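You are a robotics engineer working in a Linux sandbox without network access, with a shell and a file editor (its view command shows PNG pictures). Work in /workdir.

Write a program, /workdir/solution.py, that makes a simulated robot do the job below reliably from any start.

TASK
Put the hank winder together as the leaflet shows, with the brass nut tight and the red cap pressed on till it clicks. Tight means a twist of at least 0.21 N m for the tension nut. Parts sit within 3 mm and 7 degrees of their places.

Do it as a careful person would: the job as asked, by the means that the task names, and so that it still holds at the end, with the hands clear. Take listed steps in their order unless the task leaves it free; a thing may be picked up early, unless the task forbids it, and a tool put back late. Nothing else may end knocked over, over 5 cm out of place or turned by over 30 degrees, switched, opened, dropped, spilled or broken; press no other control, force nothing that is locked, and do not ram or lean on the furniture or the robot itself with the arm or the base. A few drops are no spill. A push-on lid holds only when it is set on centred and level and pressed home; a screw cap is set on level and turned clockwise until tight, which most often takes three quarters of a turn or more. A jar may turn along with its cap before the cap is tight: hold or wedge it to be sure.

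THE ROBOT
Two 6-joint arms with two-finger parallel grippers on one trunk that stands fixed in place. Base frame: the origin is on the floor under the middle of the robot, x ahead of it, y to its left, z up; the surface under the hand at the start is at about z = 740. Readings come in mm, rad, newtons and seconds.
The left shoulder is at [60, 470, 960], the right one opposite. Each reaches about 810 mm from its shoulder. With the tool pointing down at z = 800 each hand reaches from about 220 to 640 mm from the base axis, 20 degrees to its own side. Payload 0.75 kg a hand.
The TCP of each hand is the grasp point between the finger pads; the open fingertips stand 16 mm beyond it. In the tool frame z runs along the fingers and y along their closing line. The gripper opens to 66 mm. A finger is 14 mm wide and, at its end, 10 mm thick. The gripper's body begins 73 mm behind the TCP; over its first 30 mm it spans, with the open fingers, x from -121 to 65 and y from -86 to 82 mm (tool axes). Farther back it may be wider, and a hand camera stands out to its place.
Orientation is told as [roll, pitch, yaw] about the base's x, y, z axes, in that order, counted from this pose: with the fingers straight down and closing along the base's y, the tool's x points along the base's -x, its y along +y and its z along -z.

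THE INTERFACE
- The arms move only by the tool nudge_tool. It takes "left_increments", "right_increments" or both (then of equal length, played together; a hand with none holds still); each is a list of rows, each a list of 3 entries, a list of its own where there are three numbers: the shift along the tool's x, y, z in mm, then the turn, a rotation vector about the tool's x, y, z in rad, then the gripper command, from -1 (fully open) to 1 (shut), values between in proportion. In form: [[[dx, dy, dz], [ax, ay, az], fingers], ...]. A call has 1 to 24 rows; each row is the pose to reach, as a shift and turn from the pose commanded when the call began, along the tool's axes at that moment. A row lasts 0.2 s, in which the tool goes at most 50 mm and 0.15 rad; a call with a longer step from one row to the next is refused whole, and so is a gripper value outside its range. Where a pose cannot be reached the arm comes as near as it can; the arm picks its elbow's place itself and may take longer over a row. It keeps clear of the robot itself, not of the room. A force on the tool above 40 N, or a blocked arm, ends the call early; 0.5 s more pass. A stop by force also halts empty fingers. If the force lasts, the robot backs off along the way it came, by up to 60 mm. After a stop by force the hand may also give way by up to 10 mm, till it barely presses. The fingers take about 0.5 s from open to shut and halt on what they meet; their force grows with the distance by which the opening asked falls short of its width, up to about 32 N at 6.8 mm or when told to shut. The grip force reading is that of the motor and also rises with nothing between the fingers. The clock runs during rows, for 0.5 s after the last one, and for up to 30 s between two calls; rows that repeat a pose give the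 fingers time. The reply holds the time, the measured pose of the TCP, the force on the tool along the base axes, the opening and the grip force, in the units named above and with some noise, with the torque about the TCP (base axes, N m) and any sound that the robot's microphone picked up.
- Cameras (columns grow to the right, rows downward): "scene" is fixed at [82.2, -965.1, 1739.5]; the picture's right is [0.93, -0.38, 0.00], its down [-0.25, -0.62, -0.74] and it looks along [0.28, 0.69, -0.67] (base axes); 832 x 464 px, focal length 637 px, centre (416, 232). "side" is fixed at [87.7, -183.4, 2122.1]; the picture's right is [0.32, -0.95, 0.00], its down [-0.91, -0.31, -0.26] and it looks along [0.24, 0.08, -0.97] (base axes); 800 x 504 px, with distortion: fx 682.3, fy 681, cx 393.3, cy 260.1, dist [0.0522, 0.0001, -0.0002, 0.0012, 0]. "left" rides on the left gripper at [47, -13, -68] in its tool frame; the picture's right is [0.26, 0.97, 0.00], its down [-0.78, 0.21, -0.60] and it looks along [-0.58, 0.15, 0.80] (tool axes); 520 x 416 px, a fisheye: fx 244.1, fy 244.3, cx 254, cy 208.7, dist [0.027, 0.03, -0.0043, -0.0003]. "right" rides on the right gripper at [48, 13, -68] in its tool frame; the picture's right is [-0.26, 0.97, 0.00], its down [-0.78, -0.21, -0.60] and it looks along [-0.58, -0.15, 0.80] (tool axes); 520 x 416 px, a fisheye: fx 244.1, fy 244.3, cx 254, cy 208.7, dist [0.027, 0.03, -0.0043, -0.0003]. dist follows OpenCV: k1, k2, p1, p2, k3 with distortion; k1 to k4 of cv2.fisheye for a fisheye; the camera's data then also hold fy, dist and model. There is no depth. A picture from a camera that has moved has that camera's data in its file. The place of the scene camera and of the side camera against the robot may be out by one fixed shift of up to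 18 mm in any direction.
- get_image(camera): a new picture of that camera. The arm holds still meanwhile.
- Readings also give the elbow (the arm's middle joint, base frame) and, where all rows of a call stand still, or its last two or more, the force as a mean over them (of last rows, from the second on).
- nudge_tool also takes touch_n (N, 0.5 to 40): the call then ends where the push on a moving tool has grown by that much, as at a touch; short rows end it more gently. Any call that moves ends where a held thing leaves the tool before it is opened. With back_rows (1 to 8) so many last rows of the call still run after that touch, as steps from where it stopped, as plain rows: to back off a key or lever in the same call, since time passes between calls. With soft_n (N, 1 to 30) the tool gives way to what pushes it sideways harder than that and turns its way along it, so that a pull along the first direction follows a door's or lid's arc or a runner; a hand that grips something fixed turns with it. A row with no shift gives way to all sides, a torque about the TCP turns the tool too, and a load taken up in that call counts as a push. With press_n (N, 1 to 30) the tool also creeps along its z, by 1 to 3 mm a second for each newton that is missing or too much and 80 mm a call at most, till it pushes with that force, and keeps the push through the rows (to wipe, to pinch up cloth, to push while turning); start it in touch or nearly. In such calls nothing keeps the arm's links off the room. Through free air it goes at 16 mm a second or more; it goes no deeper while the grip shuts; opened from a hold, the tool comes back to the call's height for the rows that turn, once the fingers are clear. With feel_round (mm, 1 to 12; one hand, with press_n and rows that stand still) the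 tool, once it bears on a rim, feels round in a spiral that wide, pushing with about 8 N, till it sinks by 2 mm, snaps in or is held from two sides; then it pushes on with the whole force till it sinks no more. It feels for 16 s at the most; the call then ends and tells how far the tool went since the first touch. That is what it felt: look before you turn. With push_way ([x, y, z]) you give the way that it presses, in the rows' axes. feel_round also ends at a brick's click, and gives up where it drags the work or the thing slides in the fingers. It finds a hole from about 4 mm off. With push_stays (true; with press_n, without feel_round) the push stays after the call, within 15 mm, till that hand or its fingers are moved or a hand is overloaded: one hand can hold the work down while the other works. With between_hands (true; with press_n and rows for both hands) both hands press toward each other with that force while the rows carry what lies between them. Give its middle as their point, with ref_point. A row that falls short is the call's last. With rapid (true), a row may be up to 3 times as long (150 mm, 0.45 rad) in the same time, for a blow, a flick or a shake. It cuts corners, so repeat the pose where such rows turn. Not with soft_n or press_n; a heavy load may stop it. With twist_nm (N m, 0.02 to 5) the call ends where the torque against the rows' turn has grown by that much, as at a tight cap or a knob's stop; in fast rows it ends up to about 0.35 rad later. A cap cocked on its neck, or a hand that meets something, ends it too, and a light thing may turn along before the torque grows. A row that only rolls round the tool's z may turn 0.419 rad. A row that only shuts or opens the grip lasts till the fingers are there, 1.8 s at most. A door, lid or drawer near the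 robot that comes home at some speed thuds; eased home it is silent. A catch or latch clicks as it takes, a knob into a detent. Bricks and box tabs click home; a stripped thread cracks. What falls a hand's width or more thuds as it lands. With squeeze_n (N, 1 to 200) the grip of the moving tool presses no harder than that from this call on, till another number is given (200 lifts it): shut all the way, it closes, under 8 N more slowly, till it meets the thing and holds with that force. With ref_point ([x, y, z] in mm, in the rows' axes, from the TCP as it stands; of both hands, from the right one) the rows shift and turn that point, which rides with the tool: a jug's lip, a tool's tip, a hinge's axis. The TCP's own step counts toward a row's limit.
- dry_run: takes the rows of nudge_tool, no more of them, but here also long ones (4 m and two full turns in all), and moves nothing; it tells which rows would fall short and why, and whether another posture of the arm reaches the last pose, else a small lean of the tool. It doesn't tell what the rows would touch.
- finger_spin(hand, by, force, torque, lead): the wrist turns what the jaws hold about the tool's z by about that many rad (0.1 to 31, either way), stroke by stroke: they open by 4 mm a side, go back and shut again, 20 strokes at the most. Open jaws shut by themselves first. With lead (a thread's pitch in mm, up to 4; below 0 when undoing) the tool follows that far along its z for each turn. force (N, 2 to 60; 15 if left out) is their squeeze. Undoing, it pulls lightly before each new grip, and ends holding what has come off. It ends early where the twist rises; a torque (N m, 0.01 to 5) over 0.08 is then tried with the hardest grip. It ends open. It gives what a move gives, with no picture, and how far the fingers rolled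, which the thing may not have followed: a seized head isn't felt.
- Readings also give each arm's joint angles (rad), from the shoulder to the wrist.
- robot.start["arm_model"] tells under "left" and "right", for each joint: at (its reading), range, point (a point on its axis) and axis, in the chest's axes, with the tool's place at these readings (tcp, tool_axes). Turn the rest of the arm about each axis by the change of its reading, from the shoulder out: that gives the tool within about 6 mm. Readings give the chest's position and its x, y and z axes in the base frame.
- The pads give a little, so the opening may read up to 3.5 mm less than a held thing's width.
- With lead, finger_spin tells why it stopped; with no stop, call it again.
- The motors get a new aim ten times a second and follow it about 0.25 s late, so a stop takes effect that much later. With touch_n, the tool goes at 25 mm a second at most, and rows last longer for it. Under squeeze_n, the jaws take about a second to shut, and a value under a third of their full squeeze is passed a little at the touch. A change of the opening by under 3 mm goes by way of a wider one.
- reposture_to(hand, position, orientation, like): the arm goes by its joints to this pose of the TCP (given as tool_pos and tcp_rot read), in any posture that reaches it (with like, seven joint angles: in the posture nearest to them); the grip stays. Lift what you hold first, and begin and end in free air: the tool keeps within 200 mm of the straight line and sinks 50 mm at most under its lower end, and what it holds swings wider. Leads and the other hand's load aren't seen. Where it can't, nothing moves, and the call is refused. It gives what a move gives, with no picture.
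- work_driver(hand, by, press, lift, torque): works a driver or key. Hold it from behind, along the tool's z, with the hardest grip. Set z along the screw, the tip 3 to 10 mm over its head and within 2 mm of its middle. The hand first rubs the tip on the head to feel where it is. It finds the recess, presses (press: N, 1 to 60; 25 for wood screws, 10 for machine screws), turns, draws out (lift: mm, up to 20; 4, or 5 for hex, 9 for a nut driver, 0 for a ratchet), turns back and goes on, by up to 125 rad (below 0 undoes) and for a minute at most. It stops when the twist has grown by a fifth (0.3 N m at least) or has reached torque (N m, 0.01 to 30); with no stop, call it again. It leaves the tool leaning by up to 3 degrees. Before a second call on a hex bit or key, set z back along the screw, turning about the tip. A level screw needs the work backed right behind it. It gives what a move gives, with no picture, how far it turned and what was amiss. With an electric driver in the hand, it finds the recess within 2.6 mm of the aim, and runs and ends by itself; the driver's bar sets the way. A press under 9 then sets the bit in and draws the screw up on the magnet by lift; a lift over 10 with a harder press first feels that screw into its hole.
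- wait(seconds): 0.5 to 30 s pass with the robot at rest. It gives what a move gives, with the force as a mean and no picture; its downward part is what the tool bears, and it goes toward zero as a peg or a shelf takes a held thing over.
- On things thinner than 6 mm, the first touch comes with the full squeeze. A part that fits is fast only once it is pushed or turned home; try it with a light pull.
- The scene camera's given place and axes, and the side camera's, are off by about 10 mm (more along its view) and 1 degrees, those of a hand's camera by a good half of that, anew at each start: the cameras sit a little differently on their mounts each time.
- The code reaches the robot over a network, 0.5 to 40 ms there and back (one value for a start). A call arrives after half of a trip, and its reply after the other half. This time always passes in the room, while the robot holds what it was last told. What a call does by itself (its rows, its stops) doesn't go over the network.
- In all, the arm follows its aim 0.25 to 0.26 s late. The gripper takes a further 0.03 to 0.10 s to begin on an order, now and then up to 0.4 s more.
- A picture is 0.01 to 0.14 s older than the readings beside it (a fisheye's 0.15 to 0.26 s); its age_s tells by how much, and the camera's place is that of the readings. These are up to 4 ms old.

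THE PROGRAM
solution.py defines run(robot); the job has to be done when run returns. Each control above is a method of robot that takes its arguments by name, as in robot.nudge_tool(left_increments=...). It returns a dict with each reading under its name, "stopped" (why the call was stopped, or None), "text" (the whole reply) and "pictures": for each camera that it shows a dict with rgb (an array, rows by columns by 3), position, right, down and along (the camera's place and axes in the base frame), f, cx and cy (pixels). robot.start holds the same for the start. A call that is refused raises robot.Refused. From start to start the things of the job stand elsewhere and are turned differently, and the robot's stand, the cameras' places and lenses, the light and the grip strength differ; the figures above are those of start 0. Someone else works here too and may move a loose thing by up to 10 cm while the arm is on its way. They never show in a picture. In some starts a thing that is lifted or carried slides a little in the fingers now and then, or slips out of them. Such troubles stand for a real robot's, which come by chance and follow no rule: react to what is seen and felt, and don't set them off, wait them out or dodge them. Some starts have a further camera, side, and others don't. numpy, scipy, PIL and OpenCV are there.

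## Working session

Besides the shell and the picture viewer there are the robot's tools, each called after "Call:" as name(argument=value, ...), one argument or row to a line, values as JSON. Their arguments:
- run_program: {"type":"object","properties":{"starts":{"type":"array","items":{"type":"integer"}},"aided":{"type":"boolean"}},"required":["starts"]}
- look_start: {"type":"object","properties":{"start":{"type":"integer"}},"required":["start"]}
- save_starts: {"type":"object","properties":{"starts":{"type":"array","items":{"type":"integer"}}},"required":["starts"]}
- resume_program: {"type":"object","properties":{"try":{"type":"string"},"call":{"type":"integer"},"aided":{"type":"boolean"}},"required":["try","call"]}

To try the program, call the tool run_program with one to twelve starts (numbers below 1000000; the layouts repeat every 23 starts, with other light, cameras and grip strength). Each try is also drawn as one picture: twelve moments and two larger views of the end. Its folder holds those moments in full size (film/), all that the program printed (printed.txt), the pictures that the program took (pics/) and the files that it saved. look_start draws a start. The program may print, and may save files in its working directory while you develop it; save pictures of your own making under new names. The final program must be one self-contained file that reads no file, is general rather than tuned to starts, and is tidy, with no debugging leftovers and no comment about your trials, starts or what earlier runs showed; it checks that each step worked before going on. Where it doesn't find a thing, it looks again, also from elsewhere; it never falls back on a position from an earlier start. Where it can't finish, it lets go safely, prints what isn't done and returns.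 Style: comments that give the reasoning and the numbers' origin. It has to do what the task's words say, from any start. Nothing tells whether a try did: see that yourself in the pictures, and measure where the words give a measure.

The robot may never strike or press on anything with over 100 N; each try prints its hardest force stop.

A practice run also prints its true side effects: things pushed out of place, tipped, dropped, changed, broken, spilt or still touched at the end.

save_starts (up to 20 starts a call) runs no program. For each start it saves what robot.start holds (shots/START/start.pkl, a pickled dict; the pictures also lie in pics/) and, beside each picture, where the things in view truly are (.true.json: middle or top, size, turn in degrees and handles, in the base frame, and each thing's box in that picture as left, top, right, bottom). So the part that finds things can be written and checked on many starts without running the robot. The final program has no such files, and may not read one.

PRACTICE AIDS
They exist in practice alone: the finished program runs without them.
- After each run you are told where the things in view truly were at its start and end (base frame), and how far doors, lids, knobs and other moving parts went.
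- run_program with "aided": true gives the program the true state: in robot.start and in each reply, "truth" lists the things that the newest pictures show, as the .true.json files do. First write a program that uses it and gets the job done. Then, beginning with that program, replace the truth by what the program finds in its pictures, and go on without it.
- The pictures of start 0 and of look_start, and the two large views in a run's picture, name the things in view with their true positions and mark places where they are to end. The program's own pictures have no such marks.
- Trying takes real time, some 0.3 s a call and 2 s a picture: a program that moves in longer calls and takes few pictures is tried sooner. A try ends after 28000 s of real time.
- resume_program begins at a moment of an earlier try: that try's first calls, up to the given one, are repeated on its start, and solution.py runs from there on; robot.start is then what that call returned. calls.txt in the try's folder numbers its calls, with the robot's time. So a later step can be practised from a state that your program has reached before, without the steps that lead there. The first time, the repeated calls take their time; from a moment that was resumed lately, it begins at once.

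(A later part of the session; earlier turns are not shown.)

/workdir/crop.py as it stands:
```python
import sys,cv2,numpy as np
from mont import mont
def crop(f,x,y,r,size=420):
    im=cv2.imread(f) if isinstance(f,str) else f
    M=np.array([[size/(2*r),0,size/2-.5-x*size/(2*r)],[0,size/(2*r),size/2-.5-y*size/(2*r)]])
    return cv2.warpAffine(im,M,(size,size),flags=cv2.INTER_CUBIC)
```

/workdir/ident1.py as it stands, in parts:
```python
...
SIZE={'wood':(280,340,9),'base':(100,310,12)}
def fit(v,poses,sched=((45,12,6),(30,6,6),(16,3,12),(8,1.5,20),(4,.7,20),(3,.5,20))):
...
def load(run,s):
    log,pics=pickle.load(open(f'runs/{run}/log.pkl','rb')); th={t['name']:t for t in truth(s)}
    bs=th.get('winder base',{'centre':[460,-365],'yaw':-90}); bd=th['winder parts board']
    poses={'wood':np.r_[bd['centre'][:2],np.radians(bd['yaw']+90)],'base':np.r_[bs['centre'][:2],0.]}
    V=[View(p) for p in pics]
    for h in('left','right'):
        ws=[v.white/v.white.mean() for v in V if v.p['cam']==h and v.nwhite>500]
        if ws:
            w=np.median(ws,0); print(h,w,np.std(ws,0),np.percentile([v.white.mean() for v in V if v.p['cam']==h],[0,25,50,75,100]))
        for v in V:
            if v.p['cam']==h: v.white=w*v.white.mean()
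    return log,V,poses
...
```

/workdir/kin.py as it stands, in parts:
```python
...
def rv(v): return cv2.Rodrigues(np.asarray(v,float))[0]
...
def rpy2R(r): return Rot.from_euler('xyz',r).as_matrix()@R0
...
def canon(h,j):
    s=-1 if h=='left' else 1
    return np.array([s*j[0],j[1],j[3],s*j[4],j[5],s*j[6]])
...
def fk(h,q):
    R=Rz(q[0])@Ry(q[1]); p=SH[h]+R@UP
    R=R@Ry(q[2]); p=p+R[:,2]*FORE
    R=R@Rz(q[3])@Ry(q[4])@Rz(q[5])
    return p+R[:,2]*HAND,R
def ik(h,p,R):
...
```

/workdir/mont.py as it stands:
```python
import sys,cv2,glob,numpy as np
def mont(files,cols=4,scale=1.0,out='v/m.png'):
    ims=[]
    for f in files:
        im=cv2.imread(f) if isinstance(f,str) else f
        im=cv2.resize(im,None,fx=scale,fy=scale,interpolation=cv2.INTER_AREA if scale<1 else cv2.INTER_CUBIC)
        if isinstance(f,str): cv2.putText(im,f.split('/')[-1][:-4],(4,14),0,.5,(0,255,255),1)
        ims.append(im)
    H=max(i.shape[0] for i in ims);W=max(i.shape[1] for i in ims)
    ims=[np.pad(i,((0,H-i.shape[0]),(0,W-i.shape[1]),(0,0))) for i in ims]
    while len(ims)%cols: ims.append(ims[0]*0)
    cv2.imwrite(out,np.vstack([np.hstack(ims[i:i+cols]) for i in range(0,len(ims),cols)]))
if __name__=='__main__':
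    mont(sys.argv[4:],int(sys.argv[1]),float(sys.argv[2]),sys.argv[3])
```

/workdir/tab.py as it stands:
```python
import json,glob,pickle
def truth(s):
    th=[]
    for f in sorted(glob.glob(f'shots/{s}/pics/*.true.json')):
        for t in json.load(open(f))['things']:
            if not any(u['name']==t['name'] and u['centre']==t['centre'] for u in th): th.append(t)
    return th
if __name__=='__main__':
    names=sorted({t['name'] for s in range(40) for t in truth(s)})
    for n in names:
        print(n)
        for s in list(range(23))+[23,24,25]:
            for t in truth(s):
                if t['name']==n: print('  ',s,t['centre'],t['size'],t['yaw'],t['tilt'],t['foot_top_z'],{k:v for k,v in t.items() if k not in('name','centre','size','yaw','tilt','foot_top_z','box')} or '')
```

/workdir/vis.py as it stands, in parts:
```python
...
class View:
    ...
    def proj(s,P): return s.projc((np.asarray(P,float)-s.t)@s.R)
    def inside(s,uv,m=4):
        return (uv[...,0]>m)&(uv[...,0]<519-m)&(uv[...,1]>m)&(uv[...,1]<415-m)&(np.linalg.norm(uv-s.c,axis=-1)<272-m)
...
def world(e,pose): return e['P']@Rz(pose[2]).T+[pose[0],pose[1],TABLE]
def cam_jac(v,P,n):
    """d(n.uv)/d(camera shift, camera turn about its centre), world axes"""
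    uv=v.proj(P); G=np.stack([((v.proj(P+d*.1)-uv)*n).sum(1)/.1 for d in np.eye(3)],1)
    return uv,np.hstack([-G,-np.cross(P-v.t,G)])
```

View /workdir/v/m.png

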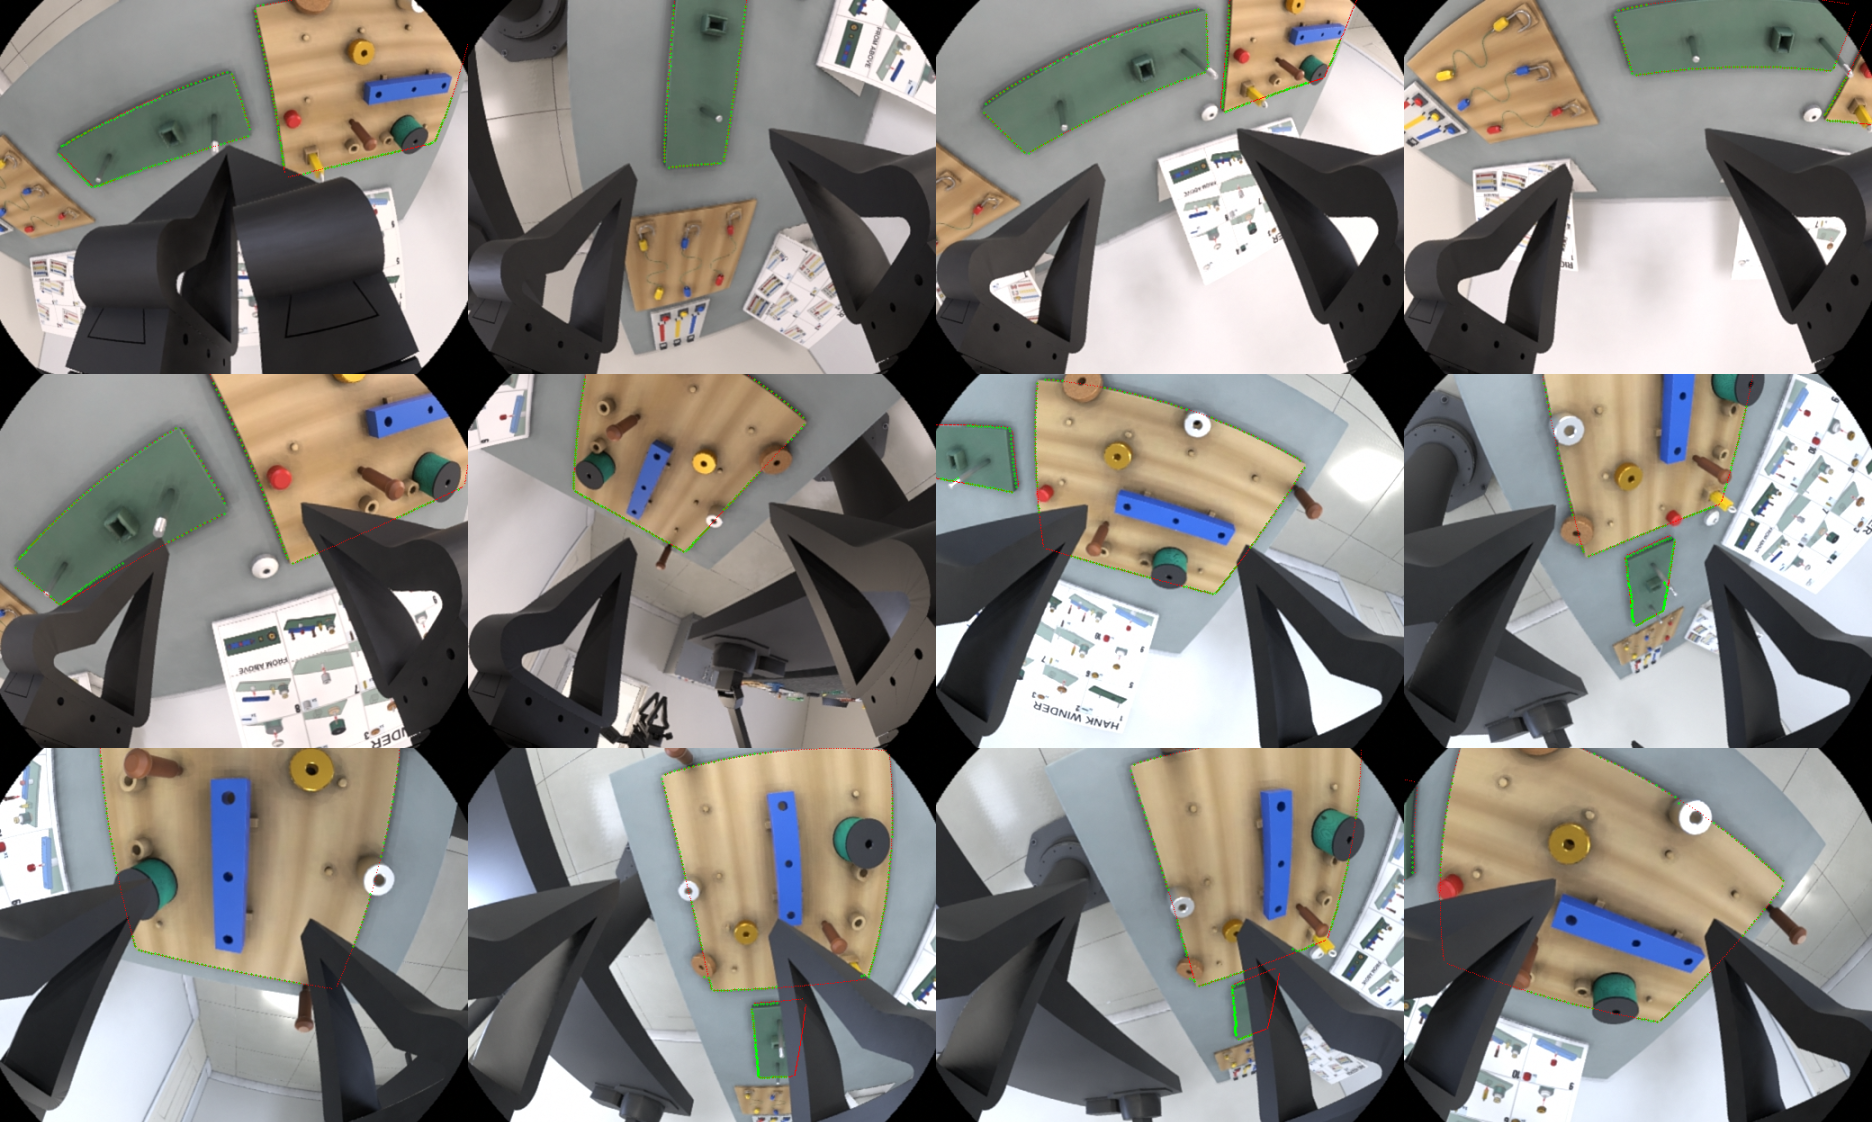

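```bash
cd /workdir; cat > ident2.py <<'E'
import pickle,sys,os
from ident1 import *
CAM={'right':(np.array([47.8,12.7,-68.]),None),'left':(np.array([47.8,-12.7,-68.]),None)}
def axes(h,q):
    R=Rz(q[0]); A=[R[:,2],R[:,1]]; P=[SH[h],SH[h]]
    R=R@Ry(q[1]); e=SH[h]+R@UP; R=R@Ry(q[2]); w=e+R[:,2]*FORE
    A+=[R[:,1],R[:,2]]; R=R@Rz(q[3]); A.append(R[:,1]); R=R@Ry(q[4]); A.append(R[:,2]); R=R@Rz(q[5])
    return np.array(A),np.array(P+[e,w,w,w]),R
def grav(h,q):
    A,P,R=axes(h,q); e,w=P[2],P[3]
    M=[(.8,(P[1]*.3+e*.7),1),(.85,(e+w)/2,2),(.8,w+R@[-12,0,85],5)]
    return np.array([sum(m*np.cross(c-P[j],[0,0,-9.81e-3])@A[j] for m,c,k in M if k>=j) for j in range(6)])
def prep(run,s):
    fn=f'v/{run}.pkl'
    if os.path.exists(fn): return pickle.load(open(fn,'rb'))
    log,V,poses=load(run,s); out=[]
    for v in V:
        sd=fit(v,poses); h=v.p['cam']; st=v.p['state']
        v.h=h; v.q=ik(h,np.array(st[h+'_tool_pos']),rpy2R(st[h+'_tcp_rot'])); v.width=st[h+'_width']
        n=v.p['n']; qs=[canon(h,l[2][h+'_joint angles']) for l in log[:n] if 'time' in l[2]]
        v.qc=ik(h,*log[n-1][3][h]); dq=np.diff(np.array(qs),axis=0)
        v.dirs=np.array([np.sign(dq[abs(dq[:,j])>.003,j][-1]) if (abs(dq[:,j])>.003).any() else 0 for j in range(6)])
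        v.p=None; v.rgb=None
        if sd is not None and len(v.r)>40 and np.median(abs(v.r))<.6: out.append(v)
    pickle.dump((out,poses),open(fn,'wb')); return out,poses
def ba(V,poses,feat,resid=(1e-2,1e-4),verbose=True):
    # parameters
    names=[];sig=[]
    def add(n,s): names.append(n); sig.append(s)
    for h in('left','right'):
        for j in range(6): add((h,'off',j),.05)
        for j in range(6): add((h,'mnt',j),10 if j<3 else .02)
        for f,js,s in feat:
            for j in js: add((h,f,j),s)
    for j in range(3): add(('wood','pose',j),1 if j<2 else .01)
    for c in('wood','base'):
        for j in range(3): add((c,'size',j),2)
    sig=np.array(sig); x=np.zeros(len(sig)); ix={n:i for i,n in enumerate(names)}
    g=lambda x,*n: x[ix[n]] if n in ix else 0.
    for v in V:
        v.tau=grav(v.h,v.q); p,R=fk(v.h,v.q); v.mt=R.T@(v.t0-p); v.mR=R.T@v.R0; v.e=np.zeros(6)
    def cam(v,x):
        h=v.h; G=lambda f,n=6:np.array([g(x,h,f,j) for j in range(n)])
        q=v.q+G('off')+G('grav')*v.tau+G('gsign')*np.tanh(v.tau/.03)+G('dir')*v.dirs+G('gain')*(v.q-[0,0,1.4,0,1.3,0])+G('sin')*np.sin(2*v.q)
        L=G('len'); R=Rz(q[0])@Ry(q[1]); p=R@(UP+[0,L[3],L[0]]); R=R@Ry(q[2]); p=p+R[:,2]*(FORE+L[1]); R=R@Rz(q[3])@Ry(q[4])@Rz(q[5]); p=p+R[:,2]*HAND
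        B=G('foot'); Rb=rv(B[3:]*.002); p=SH[h]+B[:3]+Rb@p; R=Rb@R
        m=G('mnt'); return p+R@(v.mt+m[:3]),R@rv(m[3:])@v.mR
    def pts(v,x):
        out=[]
        for e in v.E:
            c=e['cls']; P=e['P'].copy(); S=np.array(SIZE[c],float); P*=(S+[g(x,c,'size',j) for j in range(3)])/S
            out.append(world({'P':P},poses[c]+[g(x,c,'pose',j) for j in range(3)]))
        return np.vstack(out)
    We=np.diag(1/np.r_[[resid[0]]*3,[resid[1]]*3]**2)
    for it in range(7):
        H=np.diag(1/sig**2); b=x/sig**2; allr=[]; keep=[]
        for v in V:
            t,R=cam(v,x); n=np.vstack([e['n'] for e in v.E]); m=np.vstack([e['uv'] for e in v.E]); P=pts(v,x)
            v.t=t+v.e[:3]; v.R=rv(v.e[3:])@R
            uv,Jc=cam_jac(v,P,n); r=((uv-m)*n).sum(1); J=np.zeros((len(r),len(x)))
            for i,nm in enumerate(names):
                x2=x.copy(); d=sig[i]*1e-3; x2[i]+=d
                if nm[0]==v.h: t2,R2=cam(v,x2); J[:,i]=Jc@np.r_[t2-t,cv2.Rodrigues(R2@R.T)[0].ravel()*0+0.5*np.array([(R2@R.T)[2,1]-(R2@R.T)[1,2],(R2@R.T)[0,2]-(R2@R.T)[2,0],(R2@R.T)[1,0]-(R2@R.T)[0,1]])]/d
                elif nm[0] in SIZE: J[:,i]=-(Jc[:,:3]*(pts(v,x2)-P)).sum(1)/d
            sc=[20,5,2,1,.6,.5,.5][it]; w=1/(1+(r/sc)**2)/.5**2*.3
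            Hee=Jc.T@(Jc*w[:,None])+We; Hex=Jc.T@(J*w[:,None]); be=Jc.T@(w*r)+We@v.e; K=np.linalg.inv(Hee)
            H+=J.T@(J*w[:,None])-Hex.T@K@Hex; b+=J.T@(w*r)-Hex.T@K@be; keep.append((K,Hex,be)); allr.append(r); v.r=r
        d=-np.linalg.solve(H,b); x+=d
        for v,(K,Hex,be) in zip(V,keep): v.e-=K@(be+Hex@d)
    r=np.concatenate(allr); sd=np.sqrt(np.diag(np.linalg.inv(H)))
    E=np.array([v.e for v in V])
    print([f[0] for f in feat],'med',np.median(abs(r)).round(3),'p90',np.percentile(abs(r),90).round(3),'resid',E[:,:3].std(0),np.degrees(E[:,3:].std(0)))
    if verbose:
        for key in dict.fromkeys(n[:2] for n in names):
            I=[i for i,n in enumerate(names) if n[:2]==key]; k=np.array([57.3 if sig[i]<.2 else 1 for i in I])
            print('   ',key,x[I]*k,'+-',sd[I]*k)
    return x,names
if __name__=='__main__':
    V,poses=prep(sys.argv[1],int(sys.argv[2]))
    GR=('grav',[1,2,3,4,5],.05); GS=('gsign',[1,2,3,4,5],.02); DR=('dir',range(6),.02); GA=('gain',range(6),.03); LN=('len',[0,1,3],3); FT=('foot',range(6),5)
    ba(V,poses,[],verbose=False)
    ba(V,poses,[GR],verbose=False)
    ba(V,poses,[GR,GS],verbose=False)
    ba(V,poses,[GR,GS,DR],verbose=False)
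    ba(V,poses,[GR,GS,DR,GA,LN,FT])
E
time python3 ident2.py 006_start2 2
```

```text
left [0.93 1.01 1.06] [0.   0.   0.01] [ 88.54 147.92 154.1  160.31 174.35]
right [1.   1.01 1.  ] [0. 0. 0.] [113.09 139.53 147.02 152.14 166.77]
[] med 0.221 p90 0.734 resid [0. 0. 0.] [0. 0. 0.]
['grav'] med 0.219 p90 0.665 resid [0. 0. 0.] [0. 0. 0.]
['grav', 'gsign'] med 0.22 p90 0.656 resid [0. 0. 0.] [0. 0. 0.]
['grav', 'gsign', 'dir'] med 0.202 p90 0.639 resid [0. 0. 0.] [0. 0. 0.]
['grav', 'gsign', 'dir', 'gain', 'len', 'foot'] med 0.156 p90 0.545 resid [0. 0. 0.] [0. 0. 0.]
    ('left', 'off') [ 0.34 -0.4   0.54 -1.37 -1.31  0.15] +- [0.57 1.09 1.08 0.02 0.06 1.05]
    ('left', 'mnt') [-3.22  1.43  7.43  0.51  0.42  0.06] +- [0.25 0.82 0.5  0.02 0.02 1.05]
    ('left', 'grav') [ 0.05 -0.09  0.3   0.1  -1.27] +- [0.02 0.04 0.19 0.15 1.79]
    ('left', 'gsign') [-0.06  0.09  0.   -0.01  0.01] +- [1.06 1.06 0.01 0.01 0.08]
    ('left', 'dir') [ 0.01 -0.01 -0.01  0.01 -0.    0.02] +- [0.   0.   0.   0.01 0.   0.01]
    ('left', 'gain') [-0.1  -0.18  0.02  0.03  0.03 -0.02] +- [0.06 0.12 0.11 0.09 0.08 0.01]
    ('left', 'len') [0.36 0.47 0.04] +- [0.76 0.73 0.36]
    ('left', 'foot') [-2.53  1.72 -2.37  0.04  0.72  0.12] +- [1.01 1.45 0.83 0.67 0.68 4.9 ]
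    ('right', 'off') [ 0.62 -0.49  0.15 -2.35 -0.71  3.92] +- [0.56 1.09 1.08 0.03 0.07 1.05]
    ('right', 'mnt') [ 1.27 -0.86 -6.5  -0.24  0.21  0.65] +- [0.27 0.9  0.48 0.02 0.02 1.05]
    ('right', 'grav') [ 0.11 -0.08  0.2   0.01  1.3 ] +- [0.03 0.05 0.24 0.18 2.32]
    ('right', 'gsign') [-0.08  0.02 -0.07  0.01 -0.1 ] +- [1.06 1.06 0.01 0.01 0.09]
    ('right', 'dir') [ 0.01 -0.01 -0.03 -0.03 -0.   -0.04] +- [0.   0.   0.   0.01 0.01 0.01]
    ('right', 'gain') [ 0.04 -0.28  0.32  0.15  0.14  0.06] +- [0.06 0.14 0.13 0.13 0.12 0.02]
    ('right', 'len') [-0.54 -1.71  1.07] +- [0.87 0.85 0.37]
    ('right', 'foot') [ 0.01  2.89 -4.62 -2.51 -0.7   0.22] +- [1.02 0.64 0.91 0.67 0.71 4.9 ]
    ('wood', 'pose') [0.15 0.07 0.31] +- [0.14 0.69 0.03]
    ('wood', 'size') [ 0.7   1.04 -4.69] +- [0.54 0.66 0.14]
    ('base', 'size') [-1.18 -0.44 -2.48] +- [0.21 0.61 0.17]
real	0m52.136s
user	1m6.269s
sys	0m0.707s
```

```bash
cd /workdir; cat > t.py <<'E'
from ident2 import *
from crop import crop
log,V,poses=load('005_start0',0)
out=[]
for i,(x,y) in ((4,(300,50)),(4,(440,55)),(6,(200,85)),(20,(130,140)),(20,(300,232)),(15,(40,110)),(13,(400,40)),(21,(380,95))):
    v=V[i]; 
    if not hasattr(v,'r'): fit(v,poses)
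    o=crop(v.rgb[...,::-1].copy(),x,y,35)
    for c in poses:
        S=SIZE[c]
        for z in(0,S[2]):
            for ax,sg in((0,1),(0,-1),(1,1),(1,-1)):
                P=np.zeros((60,3)); P[:,ax]=sg*S[ax]/2; P[:,1-ax]=np.linspace(-1,1,60)*S[1-ax]/2; P[:,2]=z
                for u in (v.proj(world({'P':P},poses[c]))-[x,y])*6+209.5: cv2.circle(o,tuple(int(round(a)) for a in u),1,(0,0,255) if z else (255,0,0),-1)
    out.append(o)
mont(out,4)
E
python3 t.py
```

```text
right [1.   1.02 0.98] [0.02 0.02 0.01] [ 91.17 105.64 117.03 129.08 139.6 ]
```

View /workdir/v/m.png

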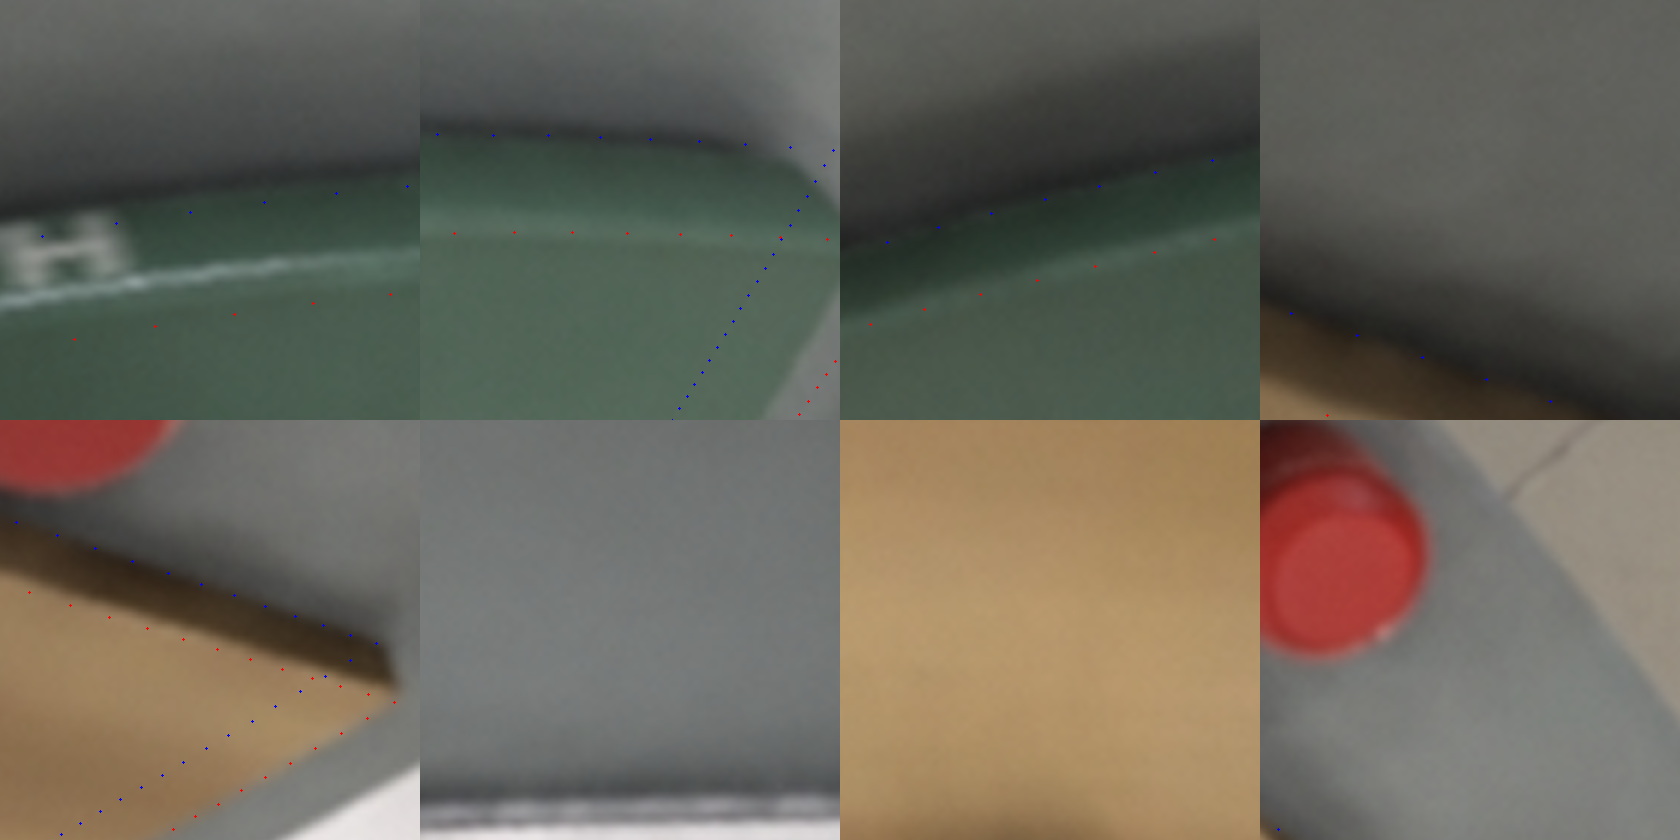

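```bash
cd /workdir; cat > ident3.py <<'E'
import pickle,sys,os
from ident2 import *
def ba(V,poses,feat,resid=(1e-2,1e-4),verbose=True,fixsize=None):
    names=[];sig=[]
    def add(n,s): names.append(n); sig.append(s)
    for h in('left','right'):
        for j in range(6): add((h,'off',j),.05)
        for j in range(6): add((h,'mnt',j),10 if j<3 else .02)
        for f,js,s in feat:
            for j in js: add((h,f,j),s)
    for j in range(3): add(('wood','pose',j),1 if j<2 else .01)
    for c in('wood','base'):
        for j in range(4): add((c,'size',j),1e-3 if (c,j)==('wood',2) or fixsize else 4)
    sig=np.array(sig); x=np.zeros(len(sig)); ix={n:i for i,n in enumerate(names)}
    x0=x.copy()
    if fixsize:
        for c in fixsize:
            for j in range(4): x0[ix[c,'size',j]]=fixsize[c][j]
    x=x0.copy()
    g=lambda x,*n: x[ix[n]] if n in ix else 0.
    for v in V:
        v.tau=grav(v.h,v.q); p,R=fk(v.h,v.q); v.mt=R.T@(v.t0-p); v.mR=R.T@v.R0; v.e=np.zeros(6)
        v.F={'off':np.ones(6),'grav':v.tau,'gsign':np.tanh(v.tau/.03),'dir':v.dirs,'gain':v.q-[0,0,1.4,0,1.3,0],'sin':np.sin(v.q),'cos':np.cos(v.q),'lag':v.qc-v.q}
    def pts(v,x):
        out=[]
        for e in v.E:
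            c=e['cls']; P=e['P'].copy(); S=np.array(SIZE[c],float); P*=(S+[g(x,c,'size',j) for j in range(3)])/S; P[:,2]+=e['near']*g(x,c,'size',3)
            out.append(world({'P':P},poses[c]+[g(x,c,'pose',j) for j in range(3)]))
        return np.vstack(out)
    We=np.diag(1/np.r_[[resid[0]]*3,[resid[1]]*3]**2)
    for it in range(7):
        H=np.diag(1/sig**2); b=(x-x0)/sig**2; allr=[]; keep=[]
        for v in V:
            h=v.h; G=lambda f,n=6:np.array([g(x,h,f,j) for j in range(n)])
            q=v.q+sum(G(f)*v.F[f] for f in v.F); p,Rt=fk(h,q); A,Pj,_=axes(h,q); m=G('mnt'); ft=G('foot')[:3]
            t,R=p+Rt@(v.mt+m[:3])+ft,Rt@rv(m[3:])@v.mR; v.tk,v.Rk=t,R
            n=np.vstack([e['n'] for e in v.E]); m=np.vstack([e['uv'] for e in v.E]); P=pts(v,x)
            v.t=t+v.e[:3]; v.R=rv(v.e[3:])@R
            uv,Jc=cam_jac(v,P,n); r=((uv-m)*n).sum(1); J=np.zeros((len(r),len(x)))
            Jq=Jc@np.hstack([np.cross(A,t-Pj),A]).T
            for i,nm in enumerate(names):
                if nm[0]==h:
                    f,j=nm[1:]
                    if f=='mnt': J[:,i]=Jc[:,:3]@Rt[:,j] if j<3 else Jc[:,3:]@Rt[:,j-3]
                    elif f=='foot': J[:,i]=Jc[:,j]
                    elif f=='lens': 
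                        J[:,i]=((uv-v.c)*n).sum(1) if j==0 else n[:,j-1]*100; r=r+J[:,i]*x[i]
                    else: J[:,i]=Jq[:,j]*v.F[f][j]
                elif nm[0] in SIZE:
                    x2=x.copy(); d=1e-4; x2[i]+=d; J[:,i]=-(Jc[:,:3]*(pts(v,x2)-P)).sum(1)/d
            sc=[20,5,2,1,.6,.5,.5][it]; w=1/(1+(r/sc)**2)/.5**2*.3
            Hee=Jc.T@(Jc*w[:,None])+We; Hex=Jc.T@(J*w[:,None]); be=Jc.T@(w*r)+We@v.e; K=np.linalg.inv(Hee)
            H+=J.T@(J*w[:,None])-Hex.T@K@Hex; b+=J.T@(w*r)-Hex.T@K@be; keep.append((K,Hex,be)); allr.append(r); v.r=r
        d=-np.linalg.solve(H,b); x+=d
        for v,(K,Hex,be) in zip(V,keep): v.e-=K@(be+Hex@d)
    r=np.concatenate(allr); sd=np.sqrt(np.diag(np.linalg.inv(H)))
    E=np.array([v.e for v in V])
    print([f[0] for f in feat],'med',np.median(abs(r)).round(3),'p90',np.percentile(abs(r),90).round(3),'resid',E[:,:3].std(0),np.degrees(E[:,3:].std(0)))
    if verbose:
        for key in dict.fromkeys(n[:2] for n in names):
            I=[i for i,n in enumerate(names) if n[:2]==key]; k=np.array([57.3 if sig[i]<.2 and key[1]!='size' else 1 for i in I])
            print('   ',key,x[I]*k,'+-',sd[I]*k)
    return x,names
GR=('grav',[1,2,3,4],.02); GS=('gsign',[3,4],.02); DR=('dir',range(6),.02); GA=('gain',range(6),.03); FT=('foot',range(3),5); LE=('lens',range(3),.02); LG=('lag',range(6),.19)
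if __name__=='__main__':
  for s in(2,9,12,19):
    V,poses=prep(f'006_start{s}',s); print(s,len(V))
    ba(V,poses,[],verbose=False)
    ba(V,poses,[LE],verbose=False)
    ba(V,poses,[GR,FT],verbose=False)
    ba(V,poses,[GR,FT,DR],verbose=False)
    ba(V,poses,[GR,FT,LG],verbose=False)
    ba(V,poses,[GR,FT,DR,LE,GS],(.5,.002))
E
time python3 ident3.py
```

```text
2 79
[] med 0.215 p90 0.678 resid [0. 0. 0.] [0. 0. 0.]
['lens'] med 0.219 p90 0.66 resid [0. 0. 0.] [0. 0. 0.]
['grav', 'foot'] med 0.174 p90 0.585 resid [0. 0. 0.] [0. 0. 0.]
['grav', 'foot', 'dir'] med 0.167 p90 0.545 resid [0. 0. 0.] [0. 0. 0.]
['grav', 'foot', 'lag'] med 0.163 p90 0.53 resid [0. 0. 0.] [0. 0. 0.]
['grav', 'foot', 'dir', 'lens', 'gsign'] med 0.099 p90 0.359 resid [0.17 0.14 0.16] [0.03 0.03 0.05]
    ('left', 'off') [ 0.43 -0.3   0.55 -1.42 -1.37  0.19] +- [0.07 0.24 0.36 0.04 0.1  1.06]
    ('left', 'mnt') [-3.28  1.14  6.66  0.56  0.32  0.09] +- [0.34 0.85 0.78 0.07 0.09 1.06]
    ('left', 'grav') [ 0.01 -0.04  0.03  0.15] +- [0.01 0.1  0.42 0.27]
    ('left', 'foot') [-1.95  0.64  1.28] +- [0.71 0.73 1.31]
    ('left', 'dir') [-0.   -0.   -0.01  0.   -0.   -0.01] +- [0.01 0.02 0.02 0.02 0.02 0.02]
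    ('left', 'lens') [ 0.06 -0.37  0.35] +- [0.06 0.24 0.24]
    ('left', 'gsign') [ 0.   -0.03] +- [0.05 0.04]
    ('right', 'off') [ 0.7   0.06 -0.19 -2.54 -0.69  4.12] +- [0.06 0.22 0.34 0.05 0.12 1.06]
    ('right', 'mnt') [ 1.42 -1.24 -5.63 -0.13  0.07  0.55] +- [0.34 0.94 0.77 0.09 0.09 1.06]
    ('right', 'grav') [ 0.01  0.07  0.26 -0.16] +- [0.01 0.09 0.31 0.29]
    ('right', 'foot') [-1.85  2.55  0.43] +- [0.63 0.5  1.27]
    ('right', 'dir') [ 0.01 -0.02 -0.   -0.02  0.01 -0.  ] +- [0.01 0.02 0.02 0.02 0.02 0.02]
    ('right', 'lens') [ 0.07 -0.3   0.31] +- [0.05 0.31 0.23]
    ('right', 'gsign') [-0.04 -0.02] +- [0.05 0.05]
    ('wood', 'pose') [-0.06 -0.53  0.3 ] +- [0.17 0.32 0.03]
    ('wood', 'size') [-0.04  0.1  -0.    3.37] +- [0.31 0.36 0.   0.29]
    ('base', 'size') [-1.   -0.68  1.39  4.99] +- [0.14 0.35 0.24 0.16]
left [0.96 1.03 1.01] [0. 0. 0.] [ 82.82  90.55  95.44  98.98 107.54]
right [0.9  1.03 1.06] [0. 0. 0.] [ 82.35  87.9   89.96  92.66 104.  ]
9 79
[] med 0.352 p90 1.076 resid [0. 0. 0.] [0. 0. 0.]
['lens'] med 0.347 p90 1.052 resid [0. 0. 0.] [0. 0. 0.]
['grav', 'foot'] med 0.214 p90 0.726 resid [0. 0. 0.] [0. 0. 0.]
['grav', 'foot', 'dir'] med 0.214 p90 0.722 resid [0. 0. 0.] [0. 0. 0.]
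['grav', 'foot', 'lag'] med 0.213 p90 0.729 resid [0. 0. 0.] [0. 0. 0.]
['grav', 'foot', 'dir', 'lens', 'gsign'] med 0.119 p90 0.527 resid [0.18 0.17 0.21] [0.04 0.03 0.04]
    ('left', 'off') [ 1.01 -0.2   0.18 -3.75  0.82  0.35] +- [0.07 0.24 0.32 0.04 0.1  1.05]
    ('left', 'mnt') [-2.89 -3.6  -1.09  0.05 -0.35  0.17] +- [0.42 0.86 0.83 0.08 0.08 1.05]
    ('left', 'grav') [ 0.02 -0.13 -0.21  0.09] +- [0.02 0.09 0.31 0.3 ]
    ('left', 'foot') [ 1.6   4.77 -0.52] +- [0.74 0.62 1.23]
    ('left', 'dir') [-0.02  0.    0.   -0.    0.01 -0.03] +- [0.01 0.02 0.02 0.02 0.02 0.02]
    ('left', 'lens') [-0.01 -0.55  0.43] +- [0.06 0.26 0.21]
    ('left', 'gsign') [ 0.   -0.02] +- [0.04 0.04]
    ('right', 'off') [ 0.18  0.64 -0.6  -0.62  1.77  1.69] +- [0.07 0.26 0.37 0.04 0.12 1.06]
    ('right', 'mnt') [-10.43  -2.85  12.44  -0.37   0.07   0.3 ] +- [0.33 0.73 0.94 0.09 0.09 1.06]
    ('right', 'grav') [-0.04  0.03  0.01 -0.11] +- [0.02 0.1  0.37 0.28]
    ('right', 'foot') [ 4.11  0.44 -0.02] +- [0.76 0.46 1.5 ]
    ('right', 'dir') [-0.    0.   -0.   -0.   -0.01 -0.02] +- [0.01 0.02 0.02 0.02 0.02 0.02]
    ('right', 'lens') [-0.11 -0.26 -0.4 ] +- [0.06 0.3  0.24]
    ('right', 'gsign') [ 0.02 -0.01] +- [0.04 0.05]
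    ('wood', 'pose') [-0.23  0.32  0.  ] +- [0.15 0.34 0.03]
    ('wood', 'size') [ 0.22  0.3  -0.    2.65] +- [0.3  0.38 0.   0.27]
    ('base', 'size') [-0.67 -0.44  1.3   4.74] +- [0.13 0.35 0.23 0.18]
left [0.95 1.02 1.03] [0. 0. 0.] [ 83.59  94.72  98.25 103.95 152.02]
right [1.   1.01 0.99] [0. 0. 0.] [ 88.42 101.72 103.86 107.29 116.63]
12 79
[] med 0.297 p90 1.126 resid [0. 0. 0.] [0. 0. 0.]
['lens'] med 0.279 p90 1.095 resid [0. 0. 0.] [0. 0. 0.]
['grav', 'foot'] med 0.187 p90 0.593 resid [0. 0. 0.] [0. 0. 0.]
['grav', 'foot', 'dir'] med 0.183 p90 0.588 resid [0. 0. 0.] [0. 0. 0.]
['grav', 'foot', 'lag'] med 0.186 p90 0.587 resid [0. 0. 0.] [0. 0. 0.]
['grav', 'foot', 'dir', 'lens', 'gsign'] med 0.104 p90 0.366 resid [0.18 0.17 0.18] [0.05 0.04 0.05]
    ('left', 'off') [-0.58 -0.07 -0.24  1.86 -0.4  -0.68] +- [0.06 0.22 0.4  0.04 0.1  1.06]
    ('left', 'mnt') [ 2.74  0.22 -3.87 -0.62  0.05 -0.17] +- [0.37 0.96 0.76 0.07 0.09 1.06]
    ('left', 'grav') [0.02 0.09 0.2  0.06] +- [0.01 0.11 0.31 0.3 ]
    ('left', 'foot') [-1.32 -3.31  0.65] +- [0.65 0.7  1.32]
    ('left', 'dir') [-0.    0.01 -0.    0.01  0.01  0.01] +- [0.01 0.02 0.02 0.02 0.02 0.02]
    ('left', 'lens') [ 0.09 -0.54  0.45] +- [0.06 0.25 0.25]
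    ('left', 'gsign') [-0.01 -0.03] +- [0.04 0.05]
    ('right', 'off') [ 0.45  0.64 -0.78 -1.78 -0.98  0.6 ] +- [0.05 0.2  0.26 0.04 0.09 1.04]
    ('right', 'mnt') [-2.5   0.32 -3.53 -0.01  0.33  0.04] +- [0.35 0.86 0.62 0.09 0.08 1.04]
    ('right', 'grav') [-0.02  0.01  0.25 -0.12] +- [0.01 0.07 0.31 0.24]
    ('right', 'foot') [-6.67  1.02 -0.94] +- [0.61 0.43 1.1 ]
    ('right', 'dir') [-0.01 -0.01 -0.03 -0.02 -0.02 -0.02] +- [0.01 0.01 0.02 0.02 0.02 0.02]
    ('right', 'lens') [ 0.12 -0.56  0.15] +- [0.05 0.28 0.21]
    ('right', 'gsign') [-0.04  0.02] +- [0.04 0.04]
    ('wood', 'pose') [-0.3  -0.96 -0.51] +- [0.15 0.32 0.03]
    ('wood', 'size') [-0.3  -0.21 -0.    3.23] +- [0.3  0.35 0.   0.24]
    ('base', 'size') [-0.68 -0.99  1.36  5.37] +- [0.12 0.34 0.19 0.15]
left [0.88 1.01 1.11] [0.01 0.   0.01] [ 99.96 112.61 116.18 120.56 130.47]
right [0.89 1.01 1.1 ] [0. 0. 0.] [ 97.36 104.62 108.73 111.86 124.6 ]
19 80
[] med 0.33 p90 1.077 resid [0. 0. 0.] [0. 0. 0.]
['lens'] med 0.317 p90 1.056 resid [0. 0. 0.] [0. 0. 0.]
['grav', 'foot'] med 0.169 p90 0.709 resid [0. 0. 0.] [0. 0. 0.]
['grav', 'foot', 'dir'] med 0.166 p90 0.697 resid [0. 0. 0.] [0. 0. 0.]
['grav', 'foot', 'lag'] med 0.164 p90 0.708 resid [0. 0. 0.] [0. 0. 0.]
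['grav', 'foot', 'dir', 'lens', 'gsign'] med 0.096 p90 0.462 resid [0.16 0.17 0.18] [0.04 0.04 0.05]
    ('left', 'off') [ 0.78  0.4  -0.38 -2.21 -1.01  1.22] +- [0.06 0.24 0.37 0.04 0.11 1.05]
    ('left', 'mnt') [-2.12 -1.81 -2.53 -0.67 -0.39  0.23] +- [0.41 0.88 0.95 0.09 0.08 1.05]
    ('left', 'grav') [-0.01 -0.05 -0.08 -0.12] +- [0.02 0.1  0.38 0.32]
    ('left', 'foot') [-4.59  1.12  0.28] +- [0.61 0.64 1.46]
    ('left', 'dir') [ 0.    0.    0.    0.   -0.   -0.01] +- [0.01 0.02 0.02 0.02 0.02 0.02]
    ('left', 'lens') [-0.03 -0.02  0.37] +- [0.07 0.3  0.23]
    ('left', 'gsign') [-0.   -0.02] +- [0.05 0.05]
    ('right', 'off') [ 0.3   0.18 -0.51 -0.6  -0.99 -1.11] +- [0.06 0.21 0.29 0.04 0.13 1.05]
    ('right', 'mnt') [ 7.49  2.11  0.07  0.46 -0.21 -0.22] +- [0.38 1.04 0.77 0.08 0.07 1.05]
    ('right', 'grav') [-0.01  0.06 -0.27 -0.13] +- [0.01 0.08 0.49 0.28]
    ('right', 'foot') [-4.01 -0.3  -1.61] +- [0.55 0.42 1.29]
    ('right', 'dir') [-0.01 -0.01 -0.02 -0.01 -0.02 -0.03] +- [0.01 0.01 0.02 0.02 0.03 0.02]
    ('right', 'lens') [-0.   -0.57 -0.17] +- [0.05 0.26 0.19]
    ('right', 'gsign') [0.03 0.  ] +- [0.05 0.03]
    ('wood', 'pose') [ 0.15 -0.05  0.03] +- [0.14 0.3  0.03]
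    ('wood', 'size') [ 0.13 -0.   -0.    2.84] +- [0.25 0.33 0.   0.27]
    ('base', 'size') [-0.62 -0.57  1.33  4.78] +- [0.12 0.31 0.22 0.17]
real	1m39.024s
user	1m54.151s
sys	0m1.596s
```

```bash
cd /workdir
cat > calv.py <<'E'
from ident3 import *
FIX={'wood':(0,0,0,3.),'base':(-.7,-.65,1.33,4.95)}
def calibrated(run,s):
    fn=f'v/{run}_cal.pkl'
    if not os.path.exists(fn):
        V,poses=prep(run,s); x,names=ba(V,poses,[FT],(.3,.001),verbose=True,fixsize=FIX)
        pickle.dump((dict(zip(names,x)),poses,{tuple(v.t0):(v.t,v.R) for v in V}),open(fn,'wb'))
    X,poses,pv=pickle.load(open(fn,'rb')); poses['wood']=poses['wood']+[X['wood','pose',j] for j in range(3)]
    log,pics=pickle.load(open(f'runs/{run}/log.pkl','rb')); V=[View(p) for p in pics]
    for v in V:
        h=v.h=v.p['cam']; st=v.p['state']; q=ik(h,np.array(st[h+'_tool_pos']),rpy2R(st[h+'_tcp_rot'])); p,R=fk(h,q); mt=R.T@(v.t0-p); mR=R.T@v.R0
        G=lambda f,n=6:np.array([X[h,f,j] for j in range(n)]); p,R=fk(h,q+G('off')); m=G('mnt'); p=p+G('foot',3)
        v.tp,v.tR=p,R; v.mt=mt+m[:3]; v.mR=rv(m[3:])@mR; v.width=st[h+'_width']
        v.t,v.R=pv.get(tuple(v.t0),(p+R@v.mt,R@v.mR))
    return V,poses,X
def sample(v,P):
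    uv=v.proj(P); im=cv2.remap(v.rgb[...,::-1].copy(),uv.astype(np.float32),None,cv2.INTER_CUBIC)
    return im,v.inside(uv)
def grid(im,x0,y0,k,step=10,ysign=1):
    H,W=im.shape[:2]; o=im.copy()
    for x in np.arange(np.ceil(x0/step)*step,x0+W/k,step):
        u=int(round((x-x0)*k)); o[:,u:u+1]=o[:,u:u+1]*.6+np.array([0,100,100]); cv2.putText(o,'%d'%x,(u+1,10),0,.35,(0,255,255))
    for y in np.arange(np.ceil(y0/step)*step,y0+H/k,step):
        u=int(round((y-y0)*k)); o[u:u+1]=o[u:u+1]*.6+np.array([0,100,100]); cv2.putText(o,'%d'%(y*ysign),(1,u-1),0,.35,(0,255,255))
    return o
def topview(V,pose,z,xr,yr,k):
    X,Y=np.meshgrid(np.arange(*xr,1/k),np.arange(*yr,1/k)); P=world({'P':np.stack([X,Y,X*0+z-740],-1).reshape(-1,3)},pose).reshape(*X.shape,3); S=[]
    for v in V:
        im,ok=sample(v,P); im=im/v.white[::-1]*110; ok&=np.linalg.norm(P-v.t,axis=-1)<330
        ok&=~((v.proj(P)[...,1]>130)&(im.max(-1)<60)); im[~ok]=np.nan; S.append(im.astype(np.float16))
    return np.nan_to_num(np.nanmedian(np.array(S),0)).clip(0,255).astype(np.uint8)
def sideview(v,c,ur,zr,k):
    d=np.r_[c[:2]-v.t[:2],0]; d/=np.linalg.norm(d); u=np.cross(d,[0,0,1])
    U,Z=np.meshgrid(np.arange(*ur,1/k),np.arange(zr[1],zr[0],-1/k)); P=np.r_[c[:2],0]+U[...,None]*u+Z[...,None]*np.array([0,0,1])
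    return grid(sample(v,P)[0],ur[0],-zr[1],k,ysign=-1)
E
cat > t.py <<'E'
from calv import *
import warnings; warnings.simplefilter('ignore')
V,poses,X=calibrated('006_start12',12)
o=[grid(topview(V,poses['base'],z,(-25,25),(-160,160),4),-25,-160,4) for z in(754,774,810,834)]
a=np.hstack(o)
b=grid(topview(V,poses['wood'],755,(-140,140),(-160,160),4),-140,-160,4,20)
cv2.imwrite('v/m.png',np.hstack([a,b]))
E
python3 t.py
```

```text
bash:  1776 Killed                     python3 t.py
```

View /workdir/v/m.png

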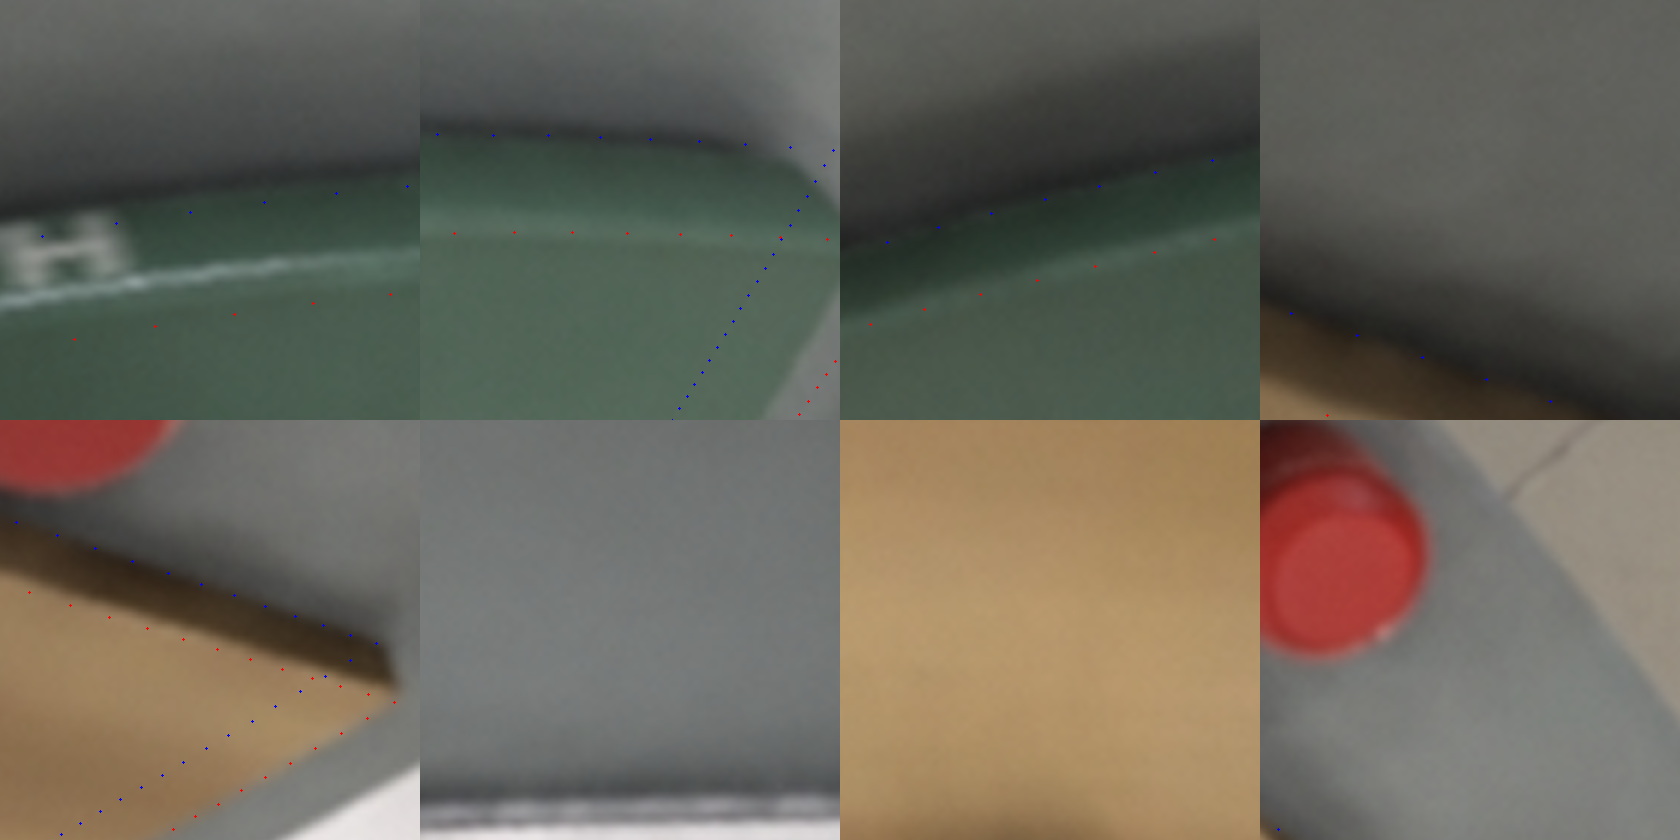

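```bash
cd /workdir; python3 - <<'E'
s=open('calv.py').read()
s=s.replace("im[~ok]=np.nan; S.append(im.astype(np.float16))","w=ok*(200/np.linalg.norm(P-v.t,axis=-1))**2; A=A+im*w[...,None]; B=B+w").replace("; S=[]","; A=0;B=1e-6")
s=s.replace("np.nan_to_num(np.nanmedian(np.array(S),0))","(A/B[...,None])")
open('calv.py','w').write(s)
E
sed -i 's/(-160,160),4),-140,-160,4,20/(-160,160),4),-140,-160,4,20/' t.py; python3 t.py
```

```text
(no output)
```

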